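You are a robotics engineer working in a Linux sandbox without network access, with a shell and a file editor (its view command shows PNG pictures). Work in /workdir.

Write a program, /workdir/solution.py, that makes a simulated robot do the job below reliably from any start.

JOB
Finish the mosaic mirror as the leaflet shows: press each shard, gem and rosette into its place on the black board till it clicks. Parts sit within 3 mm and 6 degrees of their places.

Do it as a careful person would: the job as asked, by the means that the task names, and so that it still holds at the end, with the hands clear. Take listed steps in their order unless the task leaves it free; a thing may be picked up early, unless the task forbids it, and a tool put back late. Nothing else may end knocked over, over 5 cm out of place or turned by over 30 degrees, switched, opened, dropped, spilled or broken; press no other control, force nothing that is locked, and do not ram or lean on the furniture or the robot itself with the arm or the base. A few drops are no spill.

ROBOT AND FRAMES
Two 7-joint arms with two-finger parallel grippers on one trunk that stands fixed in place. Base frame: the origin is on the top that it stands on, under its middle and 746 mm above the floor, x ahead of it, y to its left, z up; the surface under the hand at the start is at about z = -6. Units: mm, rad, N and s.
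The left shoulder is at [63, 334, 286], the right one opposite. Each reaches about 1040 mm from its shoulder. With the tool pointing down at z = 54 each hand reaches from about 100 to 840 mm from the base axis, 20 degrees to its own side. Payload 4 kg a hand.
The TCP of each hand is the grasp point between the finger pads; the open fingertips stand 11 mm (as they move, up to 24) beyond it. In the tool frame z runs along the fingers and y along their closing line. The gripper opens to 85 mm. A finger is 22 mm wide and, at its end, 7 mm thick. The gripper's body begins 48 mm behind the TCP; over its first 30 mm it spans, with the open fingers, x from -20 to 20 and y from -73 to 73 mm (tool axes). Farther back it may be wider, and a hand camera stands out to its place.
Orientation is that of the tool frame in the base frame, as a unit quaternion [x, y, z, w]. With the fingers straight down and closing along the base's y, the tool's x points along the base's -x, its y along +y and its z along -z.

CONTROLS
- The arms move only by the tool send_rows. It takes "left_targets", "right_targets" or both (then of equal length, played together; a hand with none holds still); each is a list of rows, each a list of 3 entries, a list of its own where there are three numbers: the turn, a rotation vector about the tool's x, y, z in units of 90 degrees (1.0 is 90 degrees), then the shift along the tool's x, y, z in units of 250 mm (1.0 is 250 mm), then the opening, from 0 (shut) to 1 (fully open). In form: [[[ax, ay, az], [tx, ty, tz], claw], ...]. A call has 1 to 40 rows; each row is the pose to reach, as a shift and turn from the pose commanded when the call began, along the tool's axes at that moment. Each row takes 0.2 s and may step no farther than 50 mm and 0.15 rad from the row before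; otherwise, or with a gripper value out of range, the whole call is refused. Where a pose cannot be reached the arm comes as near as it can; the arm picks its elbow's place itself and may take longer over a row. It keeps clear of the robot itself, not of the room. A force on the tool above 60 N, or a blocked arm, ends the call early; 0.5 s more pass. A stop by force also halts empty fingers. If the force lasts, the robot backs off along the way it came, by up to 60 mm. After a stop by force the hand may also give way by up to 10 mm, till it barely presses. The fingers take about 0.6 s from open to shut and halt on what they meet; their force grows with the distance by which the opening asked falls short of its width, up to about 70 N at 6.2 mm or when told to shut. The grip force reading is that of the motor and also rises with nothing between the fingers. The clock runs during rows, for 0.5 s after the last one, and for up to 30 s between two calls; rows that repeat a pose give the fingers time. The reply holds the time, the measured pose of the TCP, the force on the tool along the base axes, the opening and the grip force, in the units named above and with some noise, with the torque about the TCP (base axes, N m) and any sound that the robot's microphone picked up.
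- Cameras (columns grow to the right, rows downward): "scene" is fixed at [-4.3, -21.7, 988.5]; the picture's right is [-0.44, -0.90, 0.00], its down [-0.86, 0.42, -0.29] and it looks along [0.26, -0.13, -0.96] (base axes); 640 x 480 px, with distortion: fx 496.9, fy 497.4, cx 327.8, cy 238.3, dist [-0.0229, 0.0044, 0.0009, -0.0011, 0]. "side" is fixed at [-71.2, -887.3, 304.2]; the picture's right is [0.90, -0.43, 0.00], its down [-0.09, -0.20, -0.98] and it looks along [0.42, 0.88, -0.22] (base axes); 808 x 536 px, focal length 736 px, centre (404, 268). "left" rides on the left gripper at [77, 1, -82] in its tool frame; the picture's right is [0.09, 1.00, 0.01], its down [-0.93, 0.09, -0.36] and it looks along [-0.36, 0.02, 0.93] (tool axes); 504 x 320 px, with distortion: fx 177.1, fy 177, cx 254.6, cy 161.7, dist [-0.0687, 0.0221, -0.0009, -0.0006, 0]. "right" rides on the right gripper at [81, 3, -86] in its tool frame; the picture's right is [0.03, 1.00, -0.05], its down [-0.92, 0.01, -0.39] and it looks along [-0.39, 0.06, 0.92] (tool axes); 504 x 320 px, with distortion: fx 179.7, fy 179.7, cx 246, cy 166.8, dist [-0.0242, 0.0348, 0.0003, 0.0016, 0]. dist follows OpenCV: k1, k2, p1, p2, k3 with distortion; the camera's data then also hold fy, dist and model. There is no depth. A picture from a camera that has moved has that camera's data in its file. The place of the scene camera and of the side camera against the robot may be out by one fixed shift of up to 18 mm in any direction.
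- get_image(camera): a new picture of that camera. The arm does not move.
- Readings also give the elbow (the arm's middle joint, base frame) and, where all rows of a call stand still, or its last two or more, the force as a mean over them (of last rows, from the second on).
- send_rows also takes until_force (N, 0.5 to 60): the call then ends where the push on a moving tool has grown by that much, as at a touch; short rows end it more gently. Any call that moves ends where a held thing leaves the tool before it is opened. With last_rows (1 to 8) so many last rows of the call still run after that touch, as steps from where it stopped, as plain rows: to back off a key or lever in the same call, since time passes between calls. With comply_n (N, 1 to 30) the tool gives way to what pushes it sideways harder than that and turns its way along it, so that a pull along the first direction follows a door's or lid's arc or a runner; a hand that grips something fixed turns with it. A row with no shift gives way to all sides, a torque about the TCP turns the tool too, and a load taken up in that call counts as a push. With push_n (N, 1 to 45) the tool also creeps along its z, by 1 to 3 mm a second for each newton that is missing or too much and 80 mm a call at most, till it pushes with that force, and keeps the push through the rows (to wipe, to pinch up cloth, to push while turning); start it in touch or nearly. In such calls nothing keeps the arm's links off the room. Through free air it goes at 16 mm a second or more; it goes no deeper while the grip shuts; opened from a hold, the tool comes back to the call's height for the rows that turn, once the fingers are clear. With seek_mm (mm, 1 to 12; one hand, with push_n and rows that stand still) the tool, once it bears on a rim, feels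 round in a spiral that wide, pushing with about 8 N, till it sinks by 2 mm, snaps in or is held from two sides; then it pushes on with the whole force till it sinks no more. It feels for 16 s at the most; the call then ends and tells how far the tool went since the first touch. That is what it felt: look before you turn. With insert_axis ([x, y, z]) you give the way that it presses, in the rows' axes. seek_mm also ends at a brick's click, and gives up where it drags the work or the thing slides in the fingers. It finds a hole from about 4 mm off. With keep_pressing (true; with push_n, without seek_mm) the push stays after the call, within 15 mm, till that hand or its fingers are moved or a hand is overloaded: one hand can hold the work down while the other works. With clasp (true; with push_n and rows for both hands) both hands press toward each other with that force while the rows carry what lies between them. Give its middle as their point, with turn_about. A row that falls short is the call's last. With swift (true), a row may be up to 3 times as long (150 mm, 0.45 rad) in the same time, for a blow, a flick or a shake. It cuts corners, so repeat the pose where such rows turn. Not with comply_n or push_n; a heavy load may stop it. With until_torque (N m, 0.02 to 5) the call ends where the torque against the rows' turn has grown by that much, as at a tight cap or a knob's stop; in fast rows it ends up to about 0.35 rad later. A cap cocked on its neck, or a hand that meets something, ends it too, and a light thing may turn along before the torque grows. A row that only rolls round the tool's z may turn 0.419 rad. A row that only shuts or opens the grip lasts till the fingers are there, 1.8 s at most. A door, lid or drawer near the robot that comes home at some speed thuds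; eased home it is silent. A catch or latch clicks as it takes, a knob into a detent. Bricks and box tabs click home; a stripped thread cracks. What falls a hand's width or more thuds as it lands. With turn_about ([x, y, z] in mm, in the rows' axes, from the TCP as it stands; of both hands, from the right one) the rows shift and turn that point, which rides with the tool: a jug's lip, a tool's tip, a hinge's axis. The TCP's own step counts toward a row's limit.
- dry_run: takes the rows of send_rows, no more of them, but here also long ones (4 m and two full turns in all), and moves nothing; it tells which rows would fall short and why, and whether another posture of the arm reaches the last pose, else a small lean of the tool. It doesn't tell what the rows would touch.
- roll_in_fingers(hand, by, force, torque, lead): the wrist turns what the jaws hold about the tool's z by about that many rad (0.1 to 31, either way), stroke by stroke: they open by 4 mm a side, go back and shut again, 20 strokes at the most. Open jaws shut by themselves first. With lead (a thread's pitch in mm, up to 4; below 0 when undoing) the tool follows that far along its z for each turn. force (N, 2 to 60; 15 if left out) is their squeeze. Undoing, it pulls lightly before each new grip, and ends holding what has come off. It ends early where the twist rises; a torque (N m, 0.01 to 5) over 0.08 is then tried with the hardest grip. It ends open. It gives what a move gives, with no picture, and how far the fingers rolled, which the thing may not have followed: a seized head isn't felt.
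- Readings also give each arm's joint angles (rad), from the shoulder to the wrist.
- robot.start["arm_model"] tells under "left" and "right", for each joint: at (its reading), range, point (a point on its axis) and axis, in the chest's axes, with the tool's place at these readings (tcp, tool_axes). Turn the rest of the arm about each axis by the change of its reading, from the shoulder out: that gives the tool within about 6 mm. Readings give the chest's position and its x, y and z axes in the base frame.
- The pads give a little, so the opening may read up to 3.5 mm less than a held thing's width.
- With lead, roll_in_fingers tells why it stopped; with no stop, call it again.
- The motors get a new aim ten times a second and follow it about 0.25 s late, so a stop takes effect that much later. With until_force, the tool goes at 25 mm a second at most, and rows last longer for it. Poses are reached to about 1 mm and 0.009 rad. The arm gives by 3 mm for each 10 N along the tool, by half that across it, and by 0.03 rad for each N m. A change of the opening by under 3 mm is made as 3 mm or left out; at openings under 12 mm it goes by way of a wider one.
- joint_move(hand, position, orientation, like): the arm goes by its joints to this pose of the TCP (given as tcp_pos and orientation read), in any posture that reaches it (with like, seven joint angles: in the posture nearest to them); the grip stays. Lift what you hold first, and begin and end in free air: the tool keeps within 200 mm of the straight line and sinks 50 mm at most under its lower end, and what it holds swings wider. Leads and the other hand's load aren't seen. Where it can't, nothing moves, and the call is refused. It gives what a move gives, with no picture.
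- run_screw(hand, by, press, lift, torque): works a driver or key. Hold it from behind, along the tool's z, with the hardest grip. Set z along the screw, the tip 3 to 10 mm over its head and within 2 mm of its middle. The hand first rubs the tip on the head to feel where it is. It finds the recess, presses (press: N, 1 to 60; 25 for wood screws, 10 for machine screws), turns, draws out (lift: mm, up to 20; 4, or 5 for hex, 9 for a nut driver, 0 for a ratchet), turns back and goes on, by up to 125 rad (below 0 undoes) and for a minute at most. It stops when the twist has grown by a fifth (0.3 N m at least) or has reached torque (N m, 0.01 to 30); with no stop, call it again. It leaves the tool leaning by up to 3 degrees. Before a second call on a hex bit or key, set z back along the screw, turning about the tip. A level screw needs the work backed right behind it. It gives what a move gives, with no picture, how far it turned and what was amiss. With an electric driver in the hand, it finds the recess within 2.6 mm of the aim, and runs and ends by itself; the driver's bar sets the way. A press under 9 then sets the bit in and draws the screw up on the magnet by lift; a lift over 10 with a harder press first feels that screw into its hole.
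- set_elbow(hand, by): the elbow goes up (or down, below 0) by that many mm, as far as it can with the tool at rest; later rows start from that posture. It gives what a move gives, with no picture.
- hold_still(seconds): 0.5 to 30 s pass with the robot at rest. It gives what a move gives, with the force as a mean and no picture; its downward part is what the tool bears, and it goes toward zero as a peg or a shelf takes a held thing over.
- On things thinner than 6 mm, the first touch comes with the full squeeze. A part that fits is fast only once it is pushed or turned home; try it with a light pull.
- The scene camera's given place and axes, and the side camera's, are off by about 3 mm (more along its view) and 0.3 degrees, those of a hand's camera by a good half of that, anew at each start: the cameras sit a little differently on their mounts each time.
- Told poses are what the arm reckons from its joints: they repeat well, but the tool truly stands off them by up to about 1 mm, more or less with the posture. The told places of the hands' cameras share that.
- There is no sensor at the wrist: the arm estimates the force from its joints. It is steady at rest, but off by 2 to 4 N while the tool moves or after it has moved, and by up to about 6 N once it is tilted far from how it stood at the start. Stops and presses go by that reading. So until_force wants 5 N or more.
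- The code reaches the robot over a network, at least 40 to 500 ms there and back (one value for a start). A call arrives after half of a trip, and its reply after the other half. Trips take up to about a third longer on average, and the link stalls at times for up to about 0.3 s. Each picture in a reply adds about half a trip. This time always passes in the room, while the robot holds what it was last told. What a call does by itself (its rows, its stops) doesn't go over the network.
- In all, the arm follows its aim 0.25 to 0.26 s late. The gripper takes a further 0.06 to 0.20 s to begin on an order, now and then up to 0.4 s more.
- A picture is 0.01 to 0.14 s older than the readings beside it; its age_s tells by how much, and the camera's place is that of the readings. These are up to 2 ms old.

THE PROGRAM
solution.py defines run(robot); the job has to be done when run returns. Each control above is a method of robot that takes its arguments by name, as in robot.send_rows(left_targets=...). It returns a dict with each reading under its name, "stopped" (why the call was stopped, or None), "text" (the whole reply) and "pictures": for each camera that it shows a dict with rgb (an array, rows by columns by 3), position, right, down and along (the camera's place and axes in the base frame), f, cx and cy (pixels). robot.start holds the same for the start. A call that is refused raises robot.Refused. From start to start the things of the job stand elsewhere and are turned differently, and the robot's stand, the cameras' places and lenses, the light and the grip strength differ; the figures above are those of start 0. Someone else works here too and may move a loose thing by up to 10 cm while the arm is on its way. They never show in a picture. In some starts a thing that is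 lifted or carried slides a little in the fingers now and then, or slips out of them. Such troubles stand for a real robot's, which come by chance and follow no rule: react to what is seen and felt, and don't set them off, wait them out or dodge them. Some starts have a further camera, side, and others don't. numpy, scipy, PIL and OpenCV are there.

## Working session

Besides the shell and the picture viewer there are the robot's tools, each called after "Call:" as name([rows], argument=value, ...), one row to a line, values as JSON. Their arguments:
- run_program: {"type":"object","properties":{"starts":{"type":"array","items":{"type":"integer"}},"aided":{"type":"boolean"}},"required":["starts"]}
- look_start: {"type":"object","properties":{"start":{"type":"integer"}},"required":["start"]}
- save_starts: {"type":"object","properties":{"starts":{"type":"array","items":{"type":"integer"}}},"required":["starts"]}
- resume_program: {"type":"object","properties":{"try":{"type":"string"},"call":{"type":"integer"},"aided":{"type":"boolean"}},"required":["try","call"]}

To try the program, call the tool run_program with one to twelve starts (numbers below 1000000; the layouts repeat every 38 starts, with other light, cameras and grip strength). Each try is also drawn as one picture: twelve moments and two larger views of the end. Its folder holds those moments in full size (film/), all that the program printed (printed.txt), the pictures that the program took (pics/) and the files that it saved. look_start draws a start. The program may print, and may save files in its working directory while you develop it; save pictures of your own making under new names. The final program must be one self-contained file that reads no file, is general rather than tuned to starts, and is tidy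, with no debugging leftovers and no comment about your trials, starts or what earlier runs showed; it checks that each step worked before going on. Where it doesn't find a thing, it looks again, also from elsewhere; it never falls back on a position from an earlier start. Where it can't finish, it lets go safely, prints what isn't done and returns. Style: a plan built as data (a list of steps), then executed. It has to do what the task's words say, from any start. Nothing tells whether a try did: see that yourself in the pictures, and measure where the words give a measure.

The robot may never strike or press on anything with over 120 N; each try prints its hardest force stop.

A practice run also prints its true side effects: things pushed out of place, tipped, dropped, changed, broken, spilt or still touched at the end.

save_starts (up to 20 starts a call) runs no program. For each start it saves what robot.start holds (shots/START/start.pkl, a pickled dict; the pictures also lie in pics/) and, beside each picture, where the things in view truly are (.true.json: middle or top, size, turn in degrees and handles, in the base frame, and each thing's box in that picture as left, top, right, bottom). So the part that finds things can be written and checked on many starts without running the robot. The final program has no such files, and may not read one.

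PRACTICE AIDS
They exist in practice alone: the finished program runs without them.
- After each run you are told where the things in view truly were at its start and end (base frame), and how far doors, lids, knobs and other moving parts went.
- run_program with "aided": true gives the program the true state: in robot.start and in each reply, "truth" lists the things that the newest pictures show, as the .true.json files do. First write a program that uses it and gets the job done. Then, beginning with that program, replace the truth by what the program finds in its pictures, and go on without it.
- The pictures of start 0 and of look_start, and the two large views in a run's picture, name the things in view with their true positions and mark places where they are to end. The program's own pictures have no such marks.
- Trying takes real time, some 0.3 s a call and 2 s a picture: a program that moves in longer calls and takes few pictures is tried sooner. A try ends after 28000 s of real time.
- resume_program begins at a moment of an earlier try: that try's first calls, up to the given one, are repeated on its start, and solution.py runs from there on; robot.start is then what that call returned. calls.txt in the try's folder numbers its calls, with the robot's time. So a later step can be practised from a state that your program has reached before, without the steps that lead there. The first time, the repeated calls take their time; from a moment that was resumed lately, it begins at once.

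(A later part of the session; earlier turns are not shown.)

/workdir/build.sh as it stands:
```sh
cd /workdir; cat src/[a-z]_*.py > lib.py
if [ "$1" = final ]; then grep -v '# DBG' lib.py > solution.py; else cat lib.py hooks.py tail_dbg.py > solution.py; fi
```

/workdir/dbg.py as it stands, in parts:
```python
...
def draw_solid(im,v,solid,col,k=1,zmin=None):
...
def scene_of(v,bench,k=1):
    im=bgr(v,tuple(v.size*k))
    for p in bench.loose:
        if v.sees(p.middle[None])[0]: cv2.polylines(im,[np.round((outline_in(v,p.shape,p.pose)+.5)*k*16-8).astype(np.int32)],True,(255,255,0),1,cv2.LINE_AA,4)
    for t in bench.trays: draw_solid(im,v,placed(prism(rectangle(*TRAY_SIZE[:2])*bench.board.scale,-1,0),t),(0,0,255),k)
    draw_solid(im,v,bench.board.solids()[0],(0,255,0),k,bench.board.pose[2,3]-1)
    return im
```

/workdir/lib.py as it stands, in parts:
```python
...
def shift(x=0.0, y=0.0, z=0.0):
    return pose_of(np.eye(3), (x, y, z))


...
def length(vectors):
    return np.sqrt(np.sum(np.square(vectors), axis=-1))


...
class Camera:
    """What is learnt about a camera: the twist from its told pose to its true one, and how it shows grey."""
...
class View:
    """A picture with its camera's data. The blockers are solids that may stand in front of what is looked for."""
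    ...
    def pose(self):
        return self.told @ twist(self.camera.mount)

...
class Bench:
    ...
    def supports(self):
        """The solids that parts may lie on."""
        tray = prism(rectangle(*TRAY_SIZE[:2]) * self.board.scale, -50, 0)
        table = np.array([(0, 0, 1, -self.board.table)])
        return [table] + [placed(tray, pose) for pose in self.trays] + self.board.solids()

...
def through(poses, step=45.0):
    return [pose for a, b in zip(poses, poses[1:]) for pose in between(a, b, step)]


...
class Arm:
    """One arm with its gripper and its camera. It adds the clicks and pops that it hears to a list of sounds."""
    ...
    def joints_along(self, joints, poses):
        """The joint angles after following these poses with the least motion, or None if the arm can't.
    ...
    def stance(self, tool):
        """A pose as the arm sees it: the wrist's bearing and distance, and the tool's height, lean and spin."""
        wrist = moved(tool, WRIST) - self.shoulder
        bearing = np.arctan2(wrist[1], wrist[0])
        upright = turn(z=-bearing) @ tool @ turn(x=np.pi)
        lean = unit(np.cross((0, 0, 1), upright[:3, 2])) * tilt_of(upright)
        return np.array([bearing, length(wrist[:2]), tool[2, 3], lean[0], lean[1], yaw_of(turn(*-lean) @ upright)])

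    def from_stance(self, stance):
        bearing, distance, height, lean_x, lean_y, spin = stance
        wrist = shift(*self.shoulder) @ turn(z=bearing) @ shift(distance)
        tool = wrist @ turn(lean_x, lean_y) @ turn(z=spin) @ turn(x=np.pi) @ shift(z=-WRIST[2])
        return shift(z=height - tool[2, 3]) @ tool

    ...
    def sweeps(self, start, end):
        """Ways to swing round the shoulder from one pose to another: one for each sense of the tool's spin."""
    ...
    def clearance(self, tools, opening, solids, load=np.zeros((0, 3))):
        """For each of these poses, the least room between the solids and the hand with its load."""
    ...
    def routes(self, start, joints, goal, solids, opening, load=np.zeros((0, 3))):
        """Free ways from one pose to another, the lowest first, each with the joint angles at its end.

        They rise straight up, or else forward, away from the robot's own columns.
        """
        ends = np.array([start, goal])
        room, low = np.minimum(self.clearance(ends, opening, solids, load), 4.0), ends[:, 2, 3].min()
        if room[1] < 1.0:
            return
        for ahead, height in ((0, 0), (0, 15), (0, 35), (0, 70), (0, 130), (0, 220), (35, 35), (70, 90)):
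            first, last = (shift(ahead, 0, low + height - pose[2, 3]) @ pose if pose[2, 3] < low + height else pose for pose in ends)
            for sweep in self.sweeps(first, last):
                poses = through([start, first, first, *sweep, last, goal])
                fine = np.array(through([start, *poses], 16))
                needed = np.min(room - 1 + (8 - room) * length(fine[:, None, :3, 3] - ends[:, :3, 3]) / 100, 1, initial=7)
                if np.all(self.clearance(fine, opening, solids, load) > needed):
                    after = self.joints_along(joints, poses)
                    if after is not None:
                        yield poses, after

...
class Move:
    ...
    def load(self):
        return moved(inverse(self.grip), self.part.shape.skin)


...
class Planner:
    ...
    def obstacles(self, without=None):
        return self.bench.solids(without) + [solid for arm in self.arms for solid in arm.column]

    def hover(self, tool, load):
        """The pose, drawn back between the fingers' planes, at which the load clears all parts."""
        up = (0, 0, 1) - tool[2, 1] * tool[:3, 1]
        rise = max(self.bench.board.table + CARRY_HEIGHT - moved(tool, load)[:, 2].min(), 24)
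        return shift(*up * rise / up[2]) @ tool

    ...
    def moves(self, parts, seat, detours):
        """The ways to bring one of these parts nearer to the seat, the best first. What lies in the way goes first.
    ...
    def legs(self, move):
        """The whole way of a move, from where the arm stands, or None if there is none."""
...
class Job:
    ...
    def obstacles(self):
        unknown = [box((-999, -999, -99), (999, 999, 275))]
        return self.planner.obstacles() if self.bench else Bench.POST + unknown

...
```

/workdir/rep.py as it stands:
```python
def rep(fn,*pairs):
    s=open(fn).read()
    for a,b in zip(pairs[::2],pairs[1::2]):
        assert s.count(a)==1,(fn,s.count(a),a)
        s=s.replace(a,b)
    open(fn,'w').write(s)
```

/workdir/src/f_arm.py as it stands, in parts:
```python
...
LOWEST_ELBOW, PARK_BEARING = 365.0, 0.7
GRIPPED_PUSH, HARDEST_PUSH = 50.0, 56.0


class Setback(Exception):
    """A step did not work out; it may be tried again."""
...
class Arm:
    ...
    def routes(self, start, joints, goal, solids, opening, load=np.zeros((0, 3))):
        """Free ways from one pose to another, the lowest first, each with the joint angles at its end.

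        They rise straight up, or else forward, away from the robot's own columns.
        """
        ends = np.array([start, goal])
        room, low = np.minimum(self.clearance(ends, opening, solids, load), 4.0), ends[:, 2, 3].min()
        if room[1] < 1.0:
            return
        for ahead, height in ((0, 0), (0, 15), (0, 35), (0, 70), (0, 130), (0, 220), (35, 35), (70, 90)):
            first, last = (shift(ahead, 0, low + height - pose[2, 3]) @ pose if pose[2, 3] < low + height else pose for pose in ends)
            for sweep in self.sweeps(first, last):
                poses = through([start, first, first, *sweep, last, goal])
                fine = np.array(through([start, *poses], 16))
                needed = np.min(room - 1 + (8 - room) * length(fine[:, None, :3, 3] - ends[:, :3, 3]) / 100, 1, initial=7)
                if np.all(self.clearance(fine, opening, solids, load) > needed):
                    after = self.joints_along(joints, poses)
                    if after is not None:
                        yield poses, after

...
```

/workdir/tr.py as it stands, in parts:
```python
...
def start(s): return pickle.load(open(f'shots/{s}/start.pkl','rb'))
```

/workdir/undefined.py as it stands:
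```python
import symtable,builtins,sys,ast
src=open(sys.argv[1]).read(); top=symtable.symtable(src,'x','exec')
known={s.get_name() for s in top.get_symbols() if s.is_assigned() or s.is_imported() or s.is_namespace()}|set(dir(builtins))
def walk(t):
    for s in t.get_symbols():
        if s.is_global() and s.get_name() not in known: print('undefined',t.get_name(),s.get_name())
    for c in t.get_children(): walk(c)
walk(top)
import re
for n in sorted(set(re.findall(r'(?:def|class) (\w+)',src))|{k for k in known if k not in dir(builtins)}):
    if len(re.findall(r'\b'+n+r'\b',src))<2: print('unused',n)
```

```bash
cd /workdir; ls -t v/none_34_* | head -1; python - <<'E'
from dbg import *; from tr import *
import os
f=max(glob.glob('v/none_34_*'),key=os.path.getmtime)
B,k,i=pickle.load(open(f,'rb'))
class R: start=start(34)
arms=[Arm(R,h,[]) for h in('left','right')]
for a in arms: a.aim=a.from_stance([a.outward*.7,262,450,0,0,0]); a.joints=a.joints_along(np.array([-.7,-.12,0,1.51,0,1.75,0]),[a.aim])
pl=Planner(B,arms); sh=B.shapes[k]; parts=[p for p in B.loose if p.shape is sh]; seat=B.board.pose@sh.seats[i]
print(i,[p.middle for p in parts],seat[:3,3],B.board.pose[:3,3])
for n,m in enumerate(itertools.islice(pl.moves(parts,seat,[]),45)):
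    a=m.arm; op,og=pl.hover(m.pick,m.load),pl.hover(m.place,m.load)
    r1=list(itertools.islice(a.routes(a.aim,a.joints,op,pl.obstacles(),m.opening),1))
    if n%4==0 or n>39: print(n,m.action,a.side,round(m.cost,1),a.stance(m.pick),a.stance(m.place),len(r1),bool(pl.legs(m)),a.clearance(op,m.opening,pl.obstacles()))
E
```

```text
v/none_34_12_gem.pkl
1 [array([ 618.53, -431.81,   -0.27])] [ 342.98 -247.56    5.61] [ 331.24 -124.59    5.61]
0 fit right 1.0 [ -0.18 567.61  20.38  -0.     0.    -0.54] [  0.28 294.61  34.11  -0.     0.    -0.19] 1 False [6.52]
4 fit right 3.5 [ -0.18 567.61  20.38  -0.     0.    -0.54] [  0.28 294.61  34.11   0.    -0.     2.95] 1 False [6.52]
8 lay right 6.3 [ -0.18 567.61  18.25  -0.     0.    -0.54] [  1.3  341.99  18.25  -0.     0.    -0.52] 1 False [6.52]
12 lay right 6.4 [ -0.18 567.61  18.25  -0.     0.    -0.54] [  1.3  341.99  18.25   0.     0.    -1.3 ] 1 False [6.52]
16 drag right 6.5 [ -0.18 567.61  31.89  -0.     0.    -0.61] [ -0.16 584.52  31.89  -0.     0.    -0.62] 1 True [9.06]
20 drag right 6.5 [ -0.18 567.61  31.89   0.     0.    -1.13] [ -0.17 587.3   31.89   0.     0.    -1.13] 1 True [21.]
24 lay right 6.5 [ -0.18 567.61  20.38  -0.     0.    -0.54] [  1.3  341.99  20.38  -0.     0.    -0.52] 1 False [6.52]
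28 drag right 6.6 [ -0.18 567.61  31.89   0.     0.    -1.91] [ -0.17 587.3   31.89   0.     0.    -1.92] 1 True [21.]
32 lay right 6.6 [ -0.18 567.61  20.38  -0.     0.    -0.54] [  1.16 273.05  20.38  -0.    -0.     1.2 ] 1 False [6.52]
36 drag right 7.2 [ -0.18 567.61  31.89  -0.     0.    -0.61] [ -0.19 547.95  31.89  -0.     0.    -0.6 ] 1 True [9.06]
40 drag right 7.2 [ -0.18 567.61  31.89   0.     0.    -1.13] [ -0.15 579.22  31.89   0.     0.    -1.16] 1 True [21.]
41 drag right 7.3 [ -0.18 567.61  31.89   0.     0.    -1.65] [ -0.14 601.61  31.89   0.     0.    -1.69] 1 True [21.]
42 drag right 7.3 [ -0.18 567.61  31.89   0.     0.    -1.65] [ -0.15 579.22  31.89   0.     0.    -1.68] 1 True [21.]
43 drag right 7.3 [ -0.18 567.61  31.89   0.     0.    -1.65] [ -0.19 547.95  31.89   0.     0.    -1.65] 1 True [21.]
44 drag right 7.3 [ -0.18 567.61  31.89  -0.     0.    -0.61] [ -0.17 607.01  31.89  -0.     0.    -0.62] 1 True [9.06]
```

```bash
cd /workdir; python - <<'E'
from rep import rep
rep('src/f_arm.py','''        """Free ways from one pose to another, the lowest first, each with the joint angles at its end.

        They rise straight up, or else forward, away from the robot's own columns.
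        """
''','''        """Free ways from one pose to another, the lowest first, each with the joint angles at its end.

        They rise straight up, or else forward, away from the robot's own columns, or back, away from the leaflet.
        """
''','''        for ahead, height in ((0, 0), (0, 15), (0, 35), (0, 70), (0, 130), (0, 220), (35, 35), (70, 90)):
            first, last = (shift(ahead, 0, low + height - pose[2, 3]) @ pose if pose[2, 3] < low + height else pose for pose in ends)
''','''        for height, *aheads in ARCHES:
            first, last = (shift(ahead, 0, low + height - pose[2, 3]) @ pose if pose[2, 3] < low + height else pose
                           for ahead, pose in zip(aheads, ends))
''','''GRIPPED_PUSH, HARDEST_PUSH = 50.0, 56.0
''','''GRIPPED_PUSH, HARDEST_PUSH = 50.0, 56.0
# Shapes of a route: its height, and how far ahead of its start and of its goal it has that height.
ARCHES = [(height, 0, 0) for height in (0, 15, 35, 70, 130, 220)] + [(35, 35, 35), (90, 70, 70), (70, -120, 0), (70, 0, -120)]
''')
E
sh build.sh; timeout 280 python t33.py 12 100 34 5; (timeout 250 python t33.py 14 100) | grep -E '!!|c[2-9][0-9]'
```

```text
34 80s red:drag/r l0.3 c9; gem:drag/r l0.4S c9; gem:push/r l0.3 n40 c16; gem:drag/r l0.0 n40 c26; gem:push/r l0.3 n40 c36; gem:drag/r l0.0 n40 c46; !!LOOP gem [ 619. -432.   -0.]
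5 9s gre:drag/l l0.3 c36; pur:push/l l0.3 c16
5 12s pin:push/r l0.6 n6 c55; pin:push/r l0.6 c62; pin:push/r l0.8 c75; pin:drag/l l0.0 c48
33 4s pin:push/r l0.0 c21
```

```bash
cd /workdir; python - <<'E'
from dbg import *; from tr import *
import os
B,k,i=pickle.load(open('v/none_34_12_gem.pkl','rb'))
class R: start=start(34)
arms=[Arm(R,h,[]) for h in('left','right')]
for a in arms: a.aim=a.from_stance([a.outward*.7,262,450,0,0,0]); a.joints=a.joints_along(np.array([-.7,-.12,0,1.51,0,1.75,0]),[a.aim])
pl=Planner(B,arms); sh=B.shapes[k]; parts=[p for p in B.loose if p.shape is sh]; seat=B.board.pose@sh.seats[i]
m=next(pl.moves(parts,seat,[])); a=m.arm; op,og=pl.hover(m.pick,m.load),pl.hover(m.place,m.load); S=pl.obstacles(m.part)
print(len(S),len(B.supports()),len(B.fixtures), a.clearance(np.array([op,og]),m.opening,S,m.load))
ends=np.array([op,og]); low=ends[:,2,3].min()
for h,*ah in ARCHES:
    first,last=(shift(x,0,low+h-p[2,3])@p if p[2,3]<low+h else p for x,p in zip(ah,ends))
    sw=next(a.sweeps(first,last)); fine=np.array(through([op,*through([op,first,first,*sw,last,og])],16))
    c=a.clearance(fine,m.opening,S,m.load); j=c.argmin()
    print(h,ah,round(c.min(),1),fine[j][:3,3],np.argmin([a.clearance(fine[j],m.opening,[s],m.load)[0] for s in S]))
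v=View(R.start['pictures']['scene'],Camera((1,)*6)); im=scene_of(v,B)
for f in B.fixtures: draw_solid(im,v,f,(255,0,255),1,0)
cv2.imwrite('v/o.png',im)
E
```

```text
36 18 5 [ 6.52 16.76]
0 [0, 0] -27.0 [ 574.7  -379.09   62.38] 26
15 [0, 0] -21.8 [ 574.7  -379.09   77.38] 26
35 [0, 0] -17.6 [ 583.83 -389.05   97.38] 26
70 [0, 0] -5.6 [ 583.83 -389.05  132.38] 26
130 [0, 0] 6.5 [ 618.53 -431.81   76.83] 26
220 [0, 0] 6.5 [ 618.53 -431.81   77.05] 26
35 [35, 35] -32.2 [ 599.83 -370.97   97.38] 26
90 [70, 70] -32.7 [ 634.21 -372.52  152.38] 26
70 [-120, 0] 3.7 [ 588.53 -431.81   79.88] 26
70 [0, -120] -5.4 [ 591.39 -397.44  132.38] 26
```

View /workdir/v/o.png

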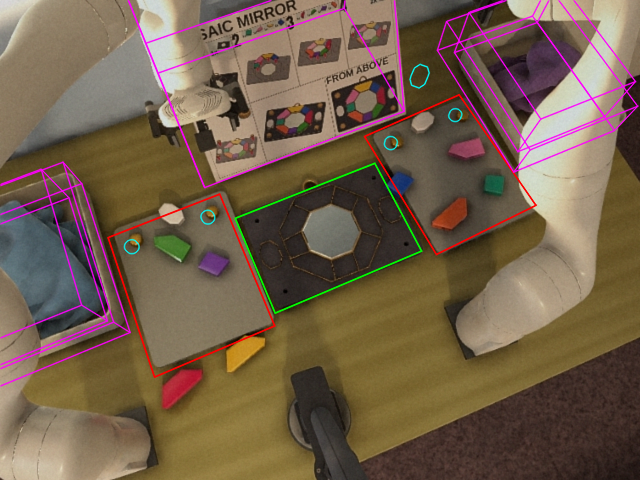

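```bash
cd /workdir; python - <<'E'
from rep import rep
rep('src/f_arm.py',''', or back, away from the leaflet.
''','''.
''','''        for height, *aheads in ARCHES:
            first, last = (shift(ahead, 0, low + height - pose[2, 3]) @ pose if pose[2, 3] < low + height else pose
                           for ahead, pose in zip(aheads, ends))
''','''        for ahead, height in ((0, 0), (0, 15), (0, 35), (0, 70), (0, 130), (0, 220), (35, 35), (70, 90)):
            first, last = (shift(ahead, 0, low + height - pose[2, 3]) @ pose if pose[2, 3] < low + height else pose for pose in ends)
''','''# Shapes of a route: its height, and how far ahead of its start and of its goal it has that height.
ARCHES = [(height, 0, 0) for height in (0, 15, 35, 70, 130, 220)] + [(35, 35, 35), (90, 70, 70), (70, -120, 0), (70, 0, -120)]
''','','''                needed = np.min(room - 1 + (8 - room) * length(fine[:, None, :3, 3] - ends[:, :3, 3]) / 100, 1, initial=7)
''','''                away = length((fine[:, None, :3, 3] - ends[:, :3, 3]) / (100, 100, 300))
                needed = np.min(room - 1 + (8 - room) * away, 1, initial=7)
''')
E
sh build.sh; python undefined.py lib.py; timeout 280 python t33.py 12 100 34 5; python - <<'E'
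import numpy as np
r=np.random.default_rng(606)
print([int(r.integers(1000,26000))*38+l for l in (0,5,8,10,14,31,37,28,27,35)])
E
```

```text
34 11s red:drag/r l0.3 c9; gem:drag/r l0.4S c9
5 9s gre:drag/l l0.3 c36; pur:push/l l0.3 c16
[699314, 773609, 467408, 732916, 701988, 63605, 88463, 452266, 542287, 129691]
```

Call:
run_program(starts=[699314,773609,467408,732916,701988,63605,88463,452266,542287,129691])

```text
start 699314: the program ran to its end; ended at 749 s after 463 calls; force stops 0; side effects: none; picture: runs/024_start699314/film.png
truly, at the start (base frame, mm): black mirror board middle [249.0, -120.0, 3.0], turned -81.0 degrees; blue shard middle [318.0, 121.0, 13.0], turned 99.0 degrees; yellow shard middle [94.0, 69.0, 1.0], turned 18.0 degrees; pink shard middle [325.0, -438.0, 13.0], turned -166.0 degrees; teal shard middle [255.0, -445.0, 13.0], turned 113.0 degrees; orange shard middle [200.0, -359.0, 13.0], turned -23.0 degrees; purple shard middle [406.0, -350.0, 13.0], turned 161.0 degrees; green shard middle [283.0, 218.0, 13.0], turned 44.0 degrees; red shard middle [114.0, 200.0, 9.0], turned -136.0 degrees; white gem middle [375.0, 172.0, 13.0], turned -18.0 degrees; white gem middle [305.0, -315.0, 13.0], turned 156.0 degrees; gold rosette middle [354.0, 248.0, 9.0], turned 6.0 degrees; gold rosette middle [404.0, -293.0, 9.0], turned -51.0 degrees; gold rosette middle [372.0, 107.0, 9.0], turned -103.0 degrees; gold rosette middle [432.0, -432.0, 9.0], turned -106.0 degrees; purple t-shirt middle [473.0, -619.0, 33.0], its own corners (two of the hem, then the upper outer ends) [[469.0, -539.0, 0.0], [495.0, -612.0, -1.0], [377.0, -646.0, -1.0], [539.0, -551.0, 1.0]], the middle of its top edge [431.0, -717.0, 0.0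], 17% lying open
truly, at the end (base frame, mm): black mirror board middle [251.0, -121.0, 3.0], turned -81.0 degrees; blue shard middle [297.0, -161.0, 15.0], turned -81.0 degrees; yellow shard middle [306.0, -111.0, 15.0], turned -81.0 degrees; pink shard middle [277.0, -63.0, 15.0], turned -81.0 degrees; teal shard middle [230.0, -56.0, 15.0], turned -81.0 degrees; orange shard middle [180.0, -79.0, 15.0], turned -81.0 degrees; purple shard middle [173.0, -130.0, 15.0], turned -81.0 degrees; green shard middle [195.0, -177.0, 15.0], turned -81.0 degrees; red shard middle [252.0, -189.0, 15.0], turned -81.0 degrees; white gem middle [223.0, -10.0, 15.0], turned -81.0 degrees; white gem middle [258.0, -236.0, 15.0], turned -81.0 degrees; gold rosette middle [153.0, -21.0, 11.0], turned 37.0 degrees; gold rosette middle [327.0, -225.0, 11.0], turned -49.0 degrees; gold rosette middle [292.0, 1.0, 11.0], turned -115.0 degrees; gold rosette middle [189.0, -247.0, 11.0], turned -141.0 degrees; blue shorts middle [368.0, 427.0, 32.0], its own corners (two of the hem, then the upper outer ends) [[373.0, 473.0, 0.0], [245.0, 450.0, -1.0], [258.0, 346.0, 4.0], [408.0, 337.0, 0.0]], the middle of its top edge [295.0, 398.0, 0.0], 18% lying open
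[200] press in the green shard: the green part is not where it was
[463] The mosaic mirror is finished.

start 773609: the program ran to its end; ended at 760 s after 481 calls; force stops 0; side effects: none; picture: runs/024_start773609/film.png
truly, at the start (base frame, mm): black mirror board middle [308.0, -16.0, 0.0], turned -95.0 degrees; blue shard middle [331.0, -213.0, 11.0], turned 128.0 degrees; yellow shard middle [241.0, 307.0, 11.0], turned -24.0 degrees; pink shard middle [356.0, 314.0, 11.0], turned 111.0 degrees; teal shard middle [206.0, -340.0, 11.0], turned 10.0 degrees; orange shard middle [156.0, -229.0, 11.0], turned -79.0 degrees; purple shard middle [361.0, 178.0, 11.0], turned 139.0 degrees; green shard middle [300.0, -356.0, 11.0], turned 144.0 degrees; red shard middle [242.0, 427.0, -1.0], turned 155.0 degrees; white gem middle [425.0, 210.0, 11.0], turned 112.0 degrees; white gem middle [410.0, -315.0, 11.0], turned -101.0 degrees; gold rosette middle [452.0, 324.0, 7.0], turned -162.0 degrees; gold rosette middle [403.0, -222.0, 7.0], turned 136.0 degrees; gold rosette middle [438.0, 169.0, 7.0], turned -24.0 degrees; gold rosette middle [389.0, -377.0, 7.0], turned -176.0 degrees; mirror leaflet middle [588.0, -48.0, 123.0], turned -94.0 degrees
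truly, at the end (base frame, mm): black mirror board middle [310.0, -18.0, 0.0], turned -95.0 degrees; blue shard middle [347.0, -73.0, 13.0], turned -95.0 degrees; yellow shard middle [371.0, -22.0, 13.0], turned -96.0 degrees; pink shard middle [353.0, 37.0, 13.0], turned -95.0 degrees; teal shard middle [305.0, 57.0, 13.0], turned -94.0 degrees; orange shard middle [246.0, 46.0, 13.0], turned -96.0 degrees; purple shard middle [225.0, -6.0, 13.0], turned -95.0 degrees; green shard middle [236.0, -62.0, 13.0], turned -95.0 degrees; red shard middle [293.0, -90.0, 13.0], turned -95.0 degrees; white gem middle [310.0, 108.0, 13.0], turned 85.0 degrees; white gem middle [286.0, -141.0, 13.0], turned -95.0 degrees; gold rosette middle [234.0, 115.0, 9.0], turned -95.0 degrees; gold rosette middle [363.0, -148.0, 9.0], turned 113.0 degrees; gold rosette middle [386.0, 101.0, 9.0], turned -38.0 degrees; gold rosette middle [210.0, -134.0, 9.0], turned 147.0 degrees; purple t-shirt middle [385.0, -552.0, 30.0], its own corners (two of the hem, then the upper outer ends) [[397.0, -472.0, -3.0], [407.0, -549.0, -4.0], [286.0, -560.0, -4.0], [463.0, -498.0, -2.0]], the middle of its top edge [324.0, -639.0, -3.0], 17% lying open
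[79] press in the teal shard: the left arm did not get there: stopped in row 19 (left hand): the held thing left the tool; the commanded pose is now the me
[481] The mosaic mirror is finished.

start 467408: the program ran to its end; ended at 695 s after 438 calls; force stops 0; side effects: none; picture: runs/024_start467408/film.png
truly, at the start (base frame, mm): black mirror board middle [346.0, 62.0, 8.0], turned -84.0 degrees; blue shard middle [351.0, 269.0, 19.0], turned -31.0 degrees; yellow shard middle [244.0, -167.0, 19.0], turned -101.0 degrees; pink shard middle [296.0, 393.0, 19.0], turned 151.0 degrees; teal shard middle [304.0, -268.0, 19.0], turned -179.0 degrees; orange shard middle [254.0, 265.0, 19.0], turned 178.0 degrees; purple shard middle [493.0, -192.0, 19.0], turned 156.0 degrees; green shard middle [417.0, -256.0, 19.0], turned -32.0 degrees; red shard middle [186.0, 365.0, 19.0], turned -44.0 degrees; white gem middle [471.0, 364.0, 19.0], turned 37.0 degrees; white gem middle [380.0, -160.0, 19.0], turned 15.0 degrees; gold rosette middle [425.0, 423.0, 14.0], turned 8.0 degrees; gold rosette middle [478.0, -122.0, 14.0], turned 108.0 degrees; gold rosette middle [440.0, 268.0, 14.0], turned -84.0 degrees; gold rosette middle [494.0, -277.0, 14.0], turned -79.0 degrees; second shard tray middle [383.0, -210.0, 4.0], turned -84.0 degrees
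truly, at the end (base frame, mm): black mirror board middle [347.0, 62.0, 8.0], turned -84.0 degrees; blue shard middle [395.0, 15.0, 21.0], turned -85.0 degrees; yellow shard middle [409.0, 70.0, 21.0], turned -84.0 degrees; pink shard middle [379.0, 124.0, 21.0], turned -84.0 degrees; teal shard middle [328.0, 135.0, 21.0], turned -84.0 degrees; orange shard middle [272.0, 113.0, 21.0], turned -84.0 degrees; purple shard middle [262.0, 58.0, 21.0], turned -84.0 degrees; green shard middle [283.0, 5.0, 21.0], turned -85.0 degrees; red shard middle [345.0, -12.0, 21.0], turned -84.0 degrees; white gem middle [323.0, 186.0, 21.0], turned 96.0 degrees; white gem middle [348.0, -64.0, 21.0], turned 95.0 degrees; gold rosette middle [247.0, 179.0, 16.0], turned 35.0 degrees; gold rosette middle [425.0, -56.0, 16.0], turned 119.0 degrees; gold rosette middle [400.0, 194.0, 16.0], turned -115.0 degrees; gold rosette middle [272.0, -71.0, 16.0], turned -109.0 degrees
[438] The mosaic mirror is finished.

start 732916: the program ran to its end; ended at 690 s after 414 calls; force stops 0; side effects: none; picture: runs/024_start732916/film.png
truly, at the start (base frame, mm): black mirror board middle [266.0, -55.0, 5.0], turned -93.0 degrees; blue shard middle [218.0, -410.0, 15.0], turned 86.0 degrees; yellow shard middle [210.0, 163.0, 11.0], turned 40.0 degrees; pink shard middle [388.0, 247.0, 15.0], turned -92.0 degrees; teal shard middle [332.0, -298.0, 15.0], turned -90.0 degrees; orange shard middle [198.0, -264.0, 15.0], turned 170.0 degrees; purple shard middle [356.0, 150.0, 15.0], turned -103.0 degrees; green shard middle [310.0, -405.0, 15.0], turned 112.0 degrees; red shard middle [222.0, 301.0, 12.0], turned -98.0 degrees; white gem middle [481.0, 198.0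, 15.0], turned 142.0 degrees; white gem middle [463.0, -343.0, 4.0], turned 106.0 degrees; gold rosette middle [460.0, 265.0, 11.0], turned -123.0 degrees; gold rosette middle [402.0, -282.0, 11.0], turned -104.0 degrees; gold rosette middle [447.0, 126.0, 11.0], turned -81.0 degrees; gold rosette middle [398.0, -422.0, 11.0], turned 32.0 degrees; blue shorts middle [478.0, 453.0, 34.0], its own corners (two of the hem, then the upper outer ends) [[491.0, 498.0, 2.0], [360.0, 493.0, 2.0], [358.0, 389.0, 6.0], [505.0, 358.0, 3.0]], the middle of its top edge [402.0, 435.0, 2.0], 18% lying open
truly, at the end (base frame, mm): black mirror board middle [265.0, -56.0, 5.0], turned -93.0 degrees; blue shard middle [301.0, -104.0, 17.0], turned -93.0 degrees; yellow shard middle [321.0, -57.0, 17.0], turned -93.0 degrees; pink shard middle [302.0, -5.0, 17.0], turned -93.0 degrees; teal shard middle [258.0, 11.0, 17.0], turned -93.0 degrees; orange shard middle [206.0, 0.0, 17.0], turned -93.0 degrees; purple shard middle [189.0, -48.0, 17.0], turned -93.0 degrees; green shard middle [201.0, -98.0, 17.0], turned -93.0 degrees; red shard middle [253.0, -121.0, 17.0], turned -93.0 degrees; white gem middle [261.0, 57.0, 17.0], turned 87.0 degrees; white gem middle [249.0, -167.0, 17.0], turned 87.0 degrees; gold rosette middle [192.0, 61.0, 13.0], turned -123.0 degrees; gold rosette middle [318.0, -171.0, 13.0], turned -103.0 degrees; gold rosette middle [330.0, 54.0, 13.0], turned -64.0 degrees; gold rosette middle [180.0, -164.0, 13.0], turned 31.0 degrees
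[414] The mosaic mirror is finished.

start 701988: the program ran to its end; ended at 1707 s after 960 calls; force stops 0; side effects: mosaic rosette3 on the floor; picture: runs/024_start701988/film.png
truly, at the start (base frame, mm): black mirror board middle [342.0, 45.0, 5.0], turned -83.0 degrees; blue shard middle [497.0, -231.0, 15.0], turned -45.0 degrees; yellow shard middle [271.0, 237.0, 15.0], turned 99.0 degrees; pink shard middle [394.0, -292.0, 15.0], turned -43.0 degrees; teal shard middle [300.0, -312.0, 15.0], turned -26.0 degrees; orange shard middle [197.0, -237.0, 3.0], turned -61.0 degrees; purple shard middle [349.0, 277.0, 15.0], turned 11.0 degrees; green shard middle [281.0, 361.0, 15.0], turned -7.0 degrees; red shard middle [162.0, 340.0, 11.0], turned -30.0 degrees; white gem middle [435.0, 354.0, 15.0], turned 137.0 degrees; white gem middle [354.0, -165.0, 15.0], turned -103.0 degrees; gold rosette middle [407.0, 404.0, 11.0], turned -157.0 degrees; gold rosette middle [475.0, -140.0, 11.0], turned 92.0 degrees; gold rosette middle [426.0, 257.0, 11.0], turned 144.0 degrees; gold rosette middle [493.0, -287.0, 11.0], turned -141.0 degrees; second shard tray middle [386.0, -225.0, 2.0], turned -83.0 degrees
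truly, at the end (base frame, mm): black mirror board middle [347.0, 48.0, 5.0], turned -84.0 degrees; blue shard middle [393.0, 3.0, 17.0], turned -84.0 degrees; yellow shard middle [406.0, 55.0, 17.0], turned -84.0 degrees; pink shard middle [377.0, 106.0, 17.0], turned -84.0 degrees; teal shard middle [329.0, 116.0, 17.0], turned -84.0 degrees; orange shard middle [276.0, 95.0, 17.0], turned -84.0 degrees; purple shard middle [266.0, 43.0, 17.0], turned -83.0 degrees; green shard middle [286.0, -7.0, 17.0], turned -84.0 degrees; red shard middle [345.0, -23.0, 17.0], turned -84.0 degrees; white gem middle [324.0, 165.0, 17.0], turned 96.0 degrees; white gem middle [349.0, -72.0, 17.0], turned -84.0 degrees; gold rosette middle [251.0, 157.0, 13.0], turned -131.0 degrees; gold rosette middle [421.0, -64.0, 13.0], turned 93.0 degrees; gold rosette middle [396.0, 172.0, 13.0], turned 150.0 degrees
[79] press in the teal shard: the left arm did not get there: stopped in row 7 (left hand): the held thing left the tool; the commanded pose is now the mea
[321] press in the orange shard: the left arm did not get there: stopped in row 6 (left hand): the held thing left the tool; the commanded pose is now the m
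[517] press in rosette 4: the right arm did not get there: stopped in row 6 (right hand): the held thing left the tool; the commanded pose is now the measur
[567] press in rosette 4: the left arm did not get there: stopped in row 4 (left hand): the held thing left the tool; the commanded pose is now the measured
[636] press in rosette 4: no rosette part is in sight
[712] press in rosette 4: the rosette part is not where it was
[752] press in rosette 4: the rosette part is not where it was
[793] press in rosette 4: the rosette part is not where it was
[834] press in rosette 4: the rosette part is not where it was
[875] press in rosette 4: the rosette part is not where it was
[915] press in rosette 4: the rosette part is not where it was
[957] press in rosette 4: the rosette part is not where it was
[960] Not done: press in rosette 4; move the hands clear

start 63605: the program ran to its end; ended at 682 s after 471 calls; force stops 0; side effects: none; picture: runs/024_start63605/film.png
truly, at the start (base frame, mm): black mirror board middle [317.0, -38.0, 3.0], turned 17.0 degrees; blue shard middle [362.0, -205.0, 14.0], turned -3.0 degrees; yellow shard middle [230.0, 103.0, 14.0], turned 28.0 degrees; pink shard middle [287.0, 277.0, 14.0], turned -132.0 degrees; teal shard middle [343.0, -389.0, 14.0], turned -144.0 degrees; orange shard middle [197.0, -347.0, 1.0], turned 21.0 degrees; purple shard middle [326.0, 131.0, 14.0], turned -69.0 degrees; green shard middle [447.0, -359.0, 14.0], turned -31.0 degrees; red shard middle [85.0, 230.0, 7.0], turned 81.0 degrees; white gem middle [396.0, 224.0, 14.0], turned -155.0 degrees; white gem middle [498.0, -297.0, 14.0], turned -144.0 degrees; gold rosette middle [372.0, 314.0, 9.0], turned 32.0 degrees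; gold rosette middle [484.0, -218.0, 9.0], turned 174.0 degrees; gold rosette middle [403.0, 157.0, 9.0], turned -158.0 degrees; gold rosette middle [513.0, -375.0, 9.0], turned -157.0 degrees; mirror leaflet middle [616.0, -36.0, 126.0], turned -80.0 degrees
truly, at the end (base frame, mm): black mirror board middle [317.0, -38.0, 3.0], turned 18.0 degrees; blue shard middle [354.0, 20.0, 16.0], turned 17.0 degrees; yellow shard middle [296.0, 22.0, 16.0], turned 17.0 degrees; pink shard middle [249.0, -19.0, 16.0], turned 17.0 degrees; teal shard middle [249.0, -72.0, 16.0], turned 17.0 degrees; orange shard middle [283.0, -123.0, 16.0], turned 18.0 degrees; purple shard middle [340.0, -122.0, 16.0], turned 18.0 degrees; green shard middle [389.0, -90.0, 16.0], turned 18.0 degrees; red shard middle [392.0, -24.0, 16.0], turned 18.0 degrees; white gem middle [443.0, -10.0, 16.0], turned -163.0 degrees; white gem middle [199.0, -88.0, 16.0], turned 18.0 degrees; gold rosette middle [419.0, 65.0, 12.0], turned 50.0 degrees; gold rosette middle [223.0, -163.0, 12.0], turned 164.0 degrees; gold rosette middle [175.0, -13.0, 12.0], turned 163.0 degrees; gold rosette middle [468.0, -84.0, 12.0], turned 107.0 degrees; blue shorts middle [360.0, 489.0, 30.0], its own corners (two of the hem, then the upper outer ends) [[362.0, 536.0, -2.0], [236.0, 503.0, -2.0], [256.0, 401.0, 2.0], [407.0, 403.0, -1.0]], the middle of its top edge [290.0, 455.0, -2.0], 18% lying open
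[193] press in the red shard: the right arm did not get there: stopped in row 14 (right hand): the held thing left the tool; the commanded pose is now the m
[471] The mosaic mirror is finished.

start 88463: the program ran to its end; ended at 1004 s after 509 calls; force stops 0; side effects: none; picture: runs/024_start88463/film.png
truly, at the start (base frame, mm): black mirror board middle [309.0, 15.0, 0.0], turned -98.0 degrees; blue shard middle [342.0, -206.0, 10.0], turned 90.0 degrees; yellow shard middle [172.0, 222.0, 6.0], turned -109.0 degrees; pink shard middle [271.0, -313.0, 10.0], turned -37.0 degrees; teal shard middle [387.0, 359.0, 10.0], turned 69.0 degrees; orange shard middle [447.0, 204.0, 10.0], turned -52.0 degrees; purple shard middle [309.0, 258.0, 10.0], turned 50.0 degrees; green shard middle [314.0, 331.0, 10.0], turned 122.0 degrees; red shard middle [171.0, 388.0, 6.0], turned 99.0 degrees; white gem middle [474.0, 306.0, 5.0], turned 43.0 degrees; white gem middle [219.0, 312.0, 10.0], turned 112.0 degrees; gold rosette middle [192.0, -322.0, 6.0], turned 142.0 degrees; gold rosette middle [221.0, 228.0, 6.0], turned -71.0 degrees; gold rosette middle [209.0, -176.0, 6.0], turned 22.0 degrees; gold rosette middle [229.0, 374.0, 6.0], turned 105.0 degrees; mirror leaflet middle [588.0, 21.0, 123.0], turned -93.0 degrees
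truly, at the end (base frame, mm): black mirror board middle [310.0, 15.0, 0.0], turned -98.0 degrees; blue shard middle [344.0, -39.0, 12.0], turned -97.0 degrees; yellow shard middle [368.0, 9.0, 12.0], turned -98.0 degrees; pink shard middle [353.0, 64.0, 12.0], turned -97.0 degrees; teal shard middle [308.0, 85.0, 12.0], turned -98.0 degrees; orange shard middle [253.0, 77.0, 12.0], turned -98.0 degrees; purple shard middle [231.0, 29.0, 12.0], turned -98.0 degrees; green shard middle [239.0, -24.0, 12.0], turned -98.0 degrees; red shard middle [292.0, -53.0, 12.0], turned -98.0 degrees; white gem middle [284.0, -101.0, 12.0], turned 82.0 degrees; white gem middle [315.0, 133.0, 12.0], turned 82.0 degrees; gold rosette middle [212.0, -92.0, 8.0], turned 55.0 degrees; gold rosette middle [386.0, 124.0, 8.0], turned -68.0 degrees; gold rosette middle [355.0, -111.0, 8.0], turned 23.0 degrees; gold rosette middle [243.0, 143.0, 8.0], turned 113.0 degrees; purple t-shirt middle [398.0, -517.0, 30.0], its own corners (two of the hem, then the upper outer ends) [[407.0, -437.0, -3.0], [421.0, -514.0, -4.0], [299.0, -529.0, -4.0], [474.0, -461.0, -2.0]], the middle of its top edge [340.0, -603.0, -4.0], 17% lying open
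[72] press in the teal shard: the teal part is not where it was
[230] press in the red shard: the red part is not where it was
[509] The mosaic mirror is finished.

start 452266: the program ran to its end; ended at 721 s after 434 calls; force stops 0; side effects: none; picture: runs/024_start452266/film.png
truly, at the start (base frame, mm): black mirror board middle [329.0, -63.0, 9.0], turned -99.0 degrees; blue shard middle [319.0, -297.0, 20.0], turned -20.0 degrees; yellow shard middle [206.0, 198.0, 15.0], turned -17.0 degrees; pink shard middle [291.0, -385.0, 20.0], turned -44.0 degrees; teal shard middle [184.0, -392.0, 20.0], turned 86.0 degrees; orange shard middle [182.0, -310.0, 20.0], turned -5.0 degrees; purple shard middle [502.0, 208.0, 20.0], turned 69.0 degrees; green shard middle [382.0, 280.0, 20.0], turned 99.0 degrees; red shard middle [252.0, 298.0, 20.0], turned -46.0 degrees; white gem middle [402.0, 172.0, 20.0], turned 22.0 degrees; white gem middle [401.0, -341.0, 20.0], turned -159.0 degrees; gold rosette middle [499.0, 266.0, 15.0], turned -77.0 degrees; gold rosette middle [410.0, -274.0, 15.0], turned -32.0 degrees; gold rosette middle [473.0, 113.0, 15.0], turned 133.0 degrees; gold rosette middle [386.0, -428.0, 15.0], turned -30.0 degrees; mirror leaflet middle [610.0, -99.0, 132.0], turned -97.0 degrees
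truly, at the end (base frame, mm): black mirror board middle [330.0, -62.0, 9.0], turned -99.0 degrees; blue shard middle [365.0, -119.0, 22.0], turned -99.0 degrees; yellow shard middle [392.0, -70.0, 22.0], turned -99.0 degrees; pink shard middle [377.0, -10.0, 22.0], turned -99.0 degrees; teal shard middle [331.0, 13.0, 22.0], turned -99.0 degrees; orange shard middle [271.0, 6.0, 22.0], turned -99.0 degrees; purple shard middle [247.0, -44.0, 22.0], turned -100.0 degrees; green shard middle [254.0, -101.0, 22.0], turned -99.0 degrees; red shard middle [309.0, -133.0, 22.0], turned -99.0 degrees; white gem middle [339.0, 64.0, 22.0], turned 81.0 degrees; white gem middle [299.0, -184.0, 22.0], turned -99.0 degrees; gold rosette middle [263.0, 76.0, 17.0], turned -40.0 degrees; gold rosette middle [375.0, -196.0, 17.0], turned -13.0 degrees; gold rosette middle [415.0, 52.0, 17.0], turned 138.0 degrees; gold rosette middle [223.0, -171.0, 17.0], turned -69.0 degrees; purple t-shirt middle [371.0, -602.0, 39.0], its own corners (two of the hem, then the upper outer ends) [[388.0, -523.0, 5.0], [394.0, -601.0, 5.0], [271.0, -604.0, 4.0], [453.0, -554.0, 6.0]], the middle of its top edge [305.0, -684.0, 5.0], 17% lying open
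[434] The mosaic mirror is finished.

start 542287: the program ran to its end; ended at 877 s after 495 calls; force stops 0; side effects: none; picture: runs/024_start542287/film.png
truly, at the start (base frame, mm): black mirror board middle [369.0, -46.0, 0.0], turned -81.0 degrees; blue shard middle [502.0, -321.0, 10.0], turned -180.0 degrees; yellow shard middle [282.0, 282.0, 10.0], turned -113.0 degrees; pink shard middle [388.0, 255.0, 10.0], turned 125.0 degrees; teal shard middle [324.0, -370.0, 10.0], turned 117.0 degrees; orange shard middle [303.0, -273.0, 10.0], turned -134.0 degrees; purple shard middle [385.0, 151.0, 10.0], turned 53.0 degrees; green shard middle [374.0, -398.0, 10.0], turned -144.0 degrees; red shard middle [171.0, 285.0, -2.0], turned -14.0 degrees; white gem middle [491.0, 246.0, 10.0], turned 140.0 degrees; white gem middle [416.0, -219.0, 10.0], turned 113.0 degrees; gold rosette middle [449.0, 312.0, 6.0], turned 143.0 degrees; gold rosette middle [478.0, -248.0, 6.0], turned -12.0 degrees; gold rosette middle [459.0, 169.0, 6.0], turned -58.0 degrees; gold rosette middle [484.0, -391.0, 6.0], turned -66.0 degrees; mirror leaflet middle [643.0, -20.0, 124.0], turned -88.0 degrees
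truly, at the end (base frame, mm): black mirror board middle [282.0, -58.0, 0.0], turned -81.0 degrees; blue shard middle [329.0, -99.0, 12.0], turned -81.0 degrees; yellow shard middle [339.0, -48.0, 12.0], turned -81.0 degrees; pink shard middle [309.0, 0.0, 12.0], turned -81.0 degrees; teal shard middle [261.0, 7.0, 12.0], turned -81.0 degrees; orange shard middle [211.0, -15.0, 12.0], turned -81.0 degrees; purple shard middle [204.0, -67.0, 12.0], turned -81.0 degrees; green shard middle [226.0, -115.0, 12.0], turned -81.0 degrees; red shard middle [284.0, -127.0, 12.0], turned -81.0 degrees; white gem middle [254.0, 54.0, 12.0], turned 99.0 degrees; white gem middle [290.0, -174.0, 12.0], turned 99.0 degrees; gold rosette middle [184.0, 43.0, 8.0], turned 133.0 degrees; gold rosette middle [360.0, -163.0, 8.0], turned 31.0 degrees; gold rosette middle [324.0, 65.0, 8.0], turned -80.0 degrees; gold rosette middle [220.0, -185.0, 8.0], turned -106.0 degrees
[31] find the board and the parts: the board was not felt
[210] press in the red shard: the red part is not where it was
[495] The mosaic mirror is finished.

start 129691: the program ran to its end; ended at 1022 s after 665 calls; force stops 0; side effects: none; picture: runs/024_start129691/film.png
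truly, at the start (base frame, mm): black mirror board middle [332.0, -168.0, 3.0], turned -96.0 degrees; blue shard middle [344.0, 66.0, 13.0], turned 89.0 degrees; yellow shard middle [182.0, 120.0, 1.0], turned -96.0 degrees; pink shard middle [323.0, -468.0, 13.0], turned -161.0 degrees; teal shard middle [202.0, -496.0, 13.0], turned 107.0 degrees; orange shard middle [139.0, -370.0, 1.0], turned -38.0 degrees; purple shard middle [301.0, -378.0, 13.0], turned -79.0 degrees; green shard middle [360.0, 150.0, 13.0], turned -137.0 degrees; red shard middle [237.0, 253.0, 6.0], turned -129.0 degrees; white gem middle [465.0, 85.0, 13.0], turned -116.0 degrees; white gem middle [396.0, -426.0, 13.0], turned 144.0 degrees; gold rosette middle [466.0, 171.0, 8.0], turned 133.0 degrees; gold rosette middle [410.0, -379.0, 8.0], turned 95.0 degrees; gold rosette middle [454.0, 27.0, 8.0], turned 154.0 degrees; gold rosette middle [390.0, -522.0, 8.0], turned 91.0 degrees; first shard tray middle [364.0, 107.0, -1.0], turned -95.0 degrees
truly, at the end (base frame, mm): black mirror board middle [332.0, -169.0, 3.0], turned -96.0 degrees; blue shard middle [367.0, -221.0, 15.0], turned -96.0 degrees; yellow shard middle [390.0, -174.0, 15.0], turned -96.0 degrees; pink shard middle [373.0, -119.0, 15.0], turned -96.0 degrees; teal shard middle [329.0, -100.0, 15.0], turned -96.0 degrees; orange shard middle [274.0, -109.0, 15.0], turned -97.0 degrees; purple shard middle [254.0, -158.0, 15.0], turned -96.0 degrees; green shard middle [263.0, -210.0, 15.0], turned -96.0 degrees; red shard middle [316.0, -237.0, 15.0], turned -96.0 degrees; white gem middle [334.0, -52.0, 15.0], turned -96.0 degrees; white gem middle [310.0, -284.0, 15.0], turned 85.0 degrees; gold rosette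 middle [263.0, -45.0, 10.0], turned 172.0 degrees; gold rosette middle [381.0, -292.0, 10.0], turned 87.0 degrees; gold rosette middle [405.0, -60.0, 10.0], turned 149.0 degrees; gold rosette middle [239.0, -277.0, 10.0], turned 50.0 degrees
[162] press in the yellow shard: the yellow part is not where it was
[665] The mosaic mirror is finished.
```

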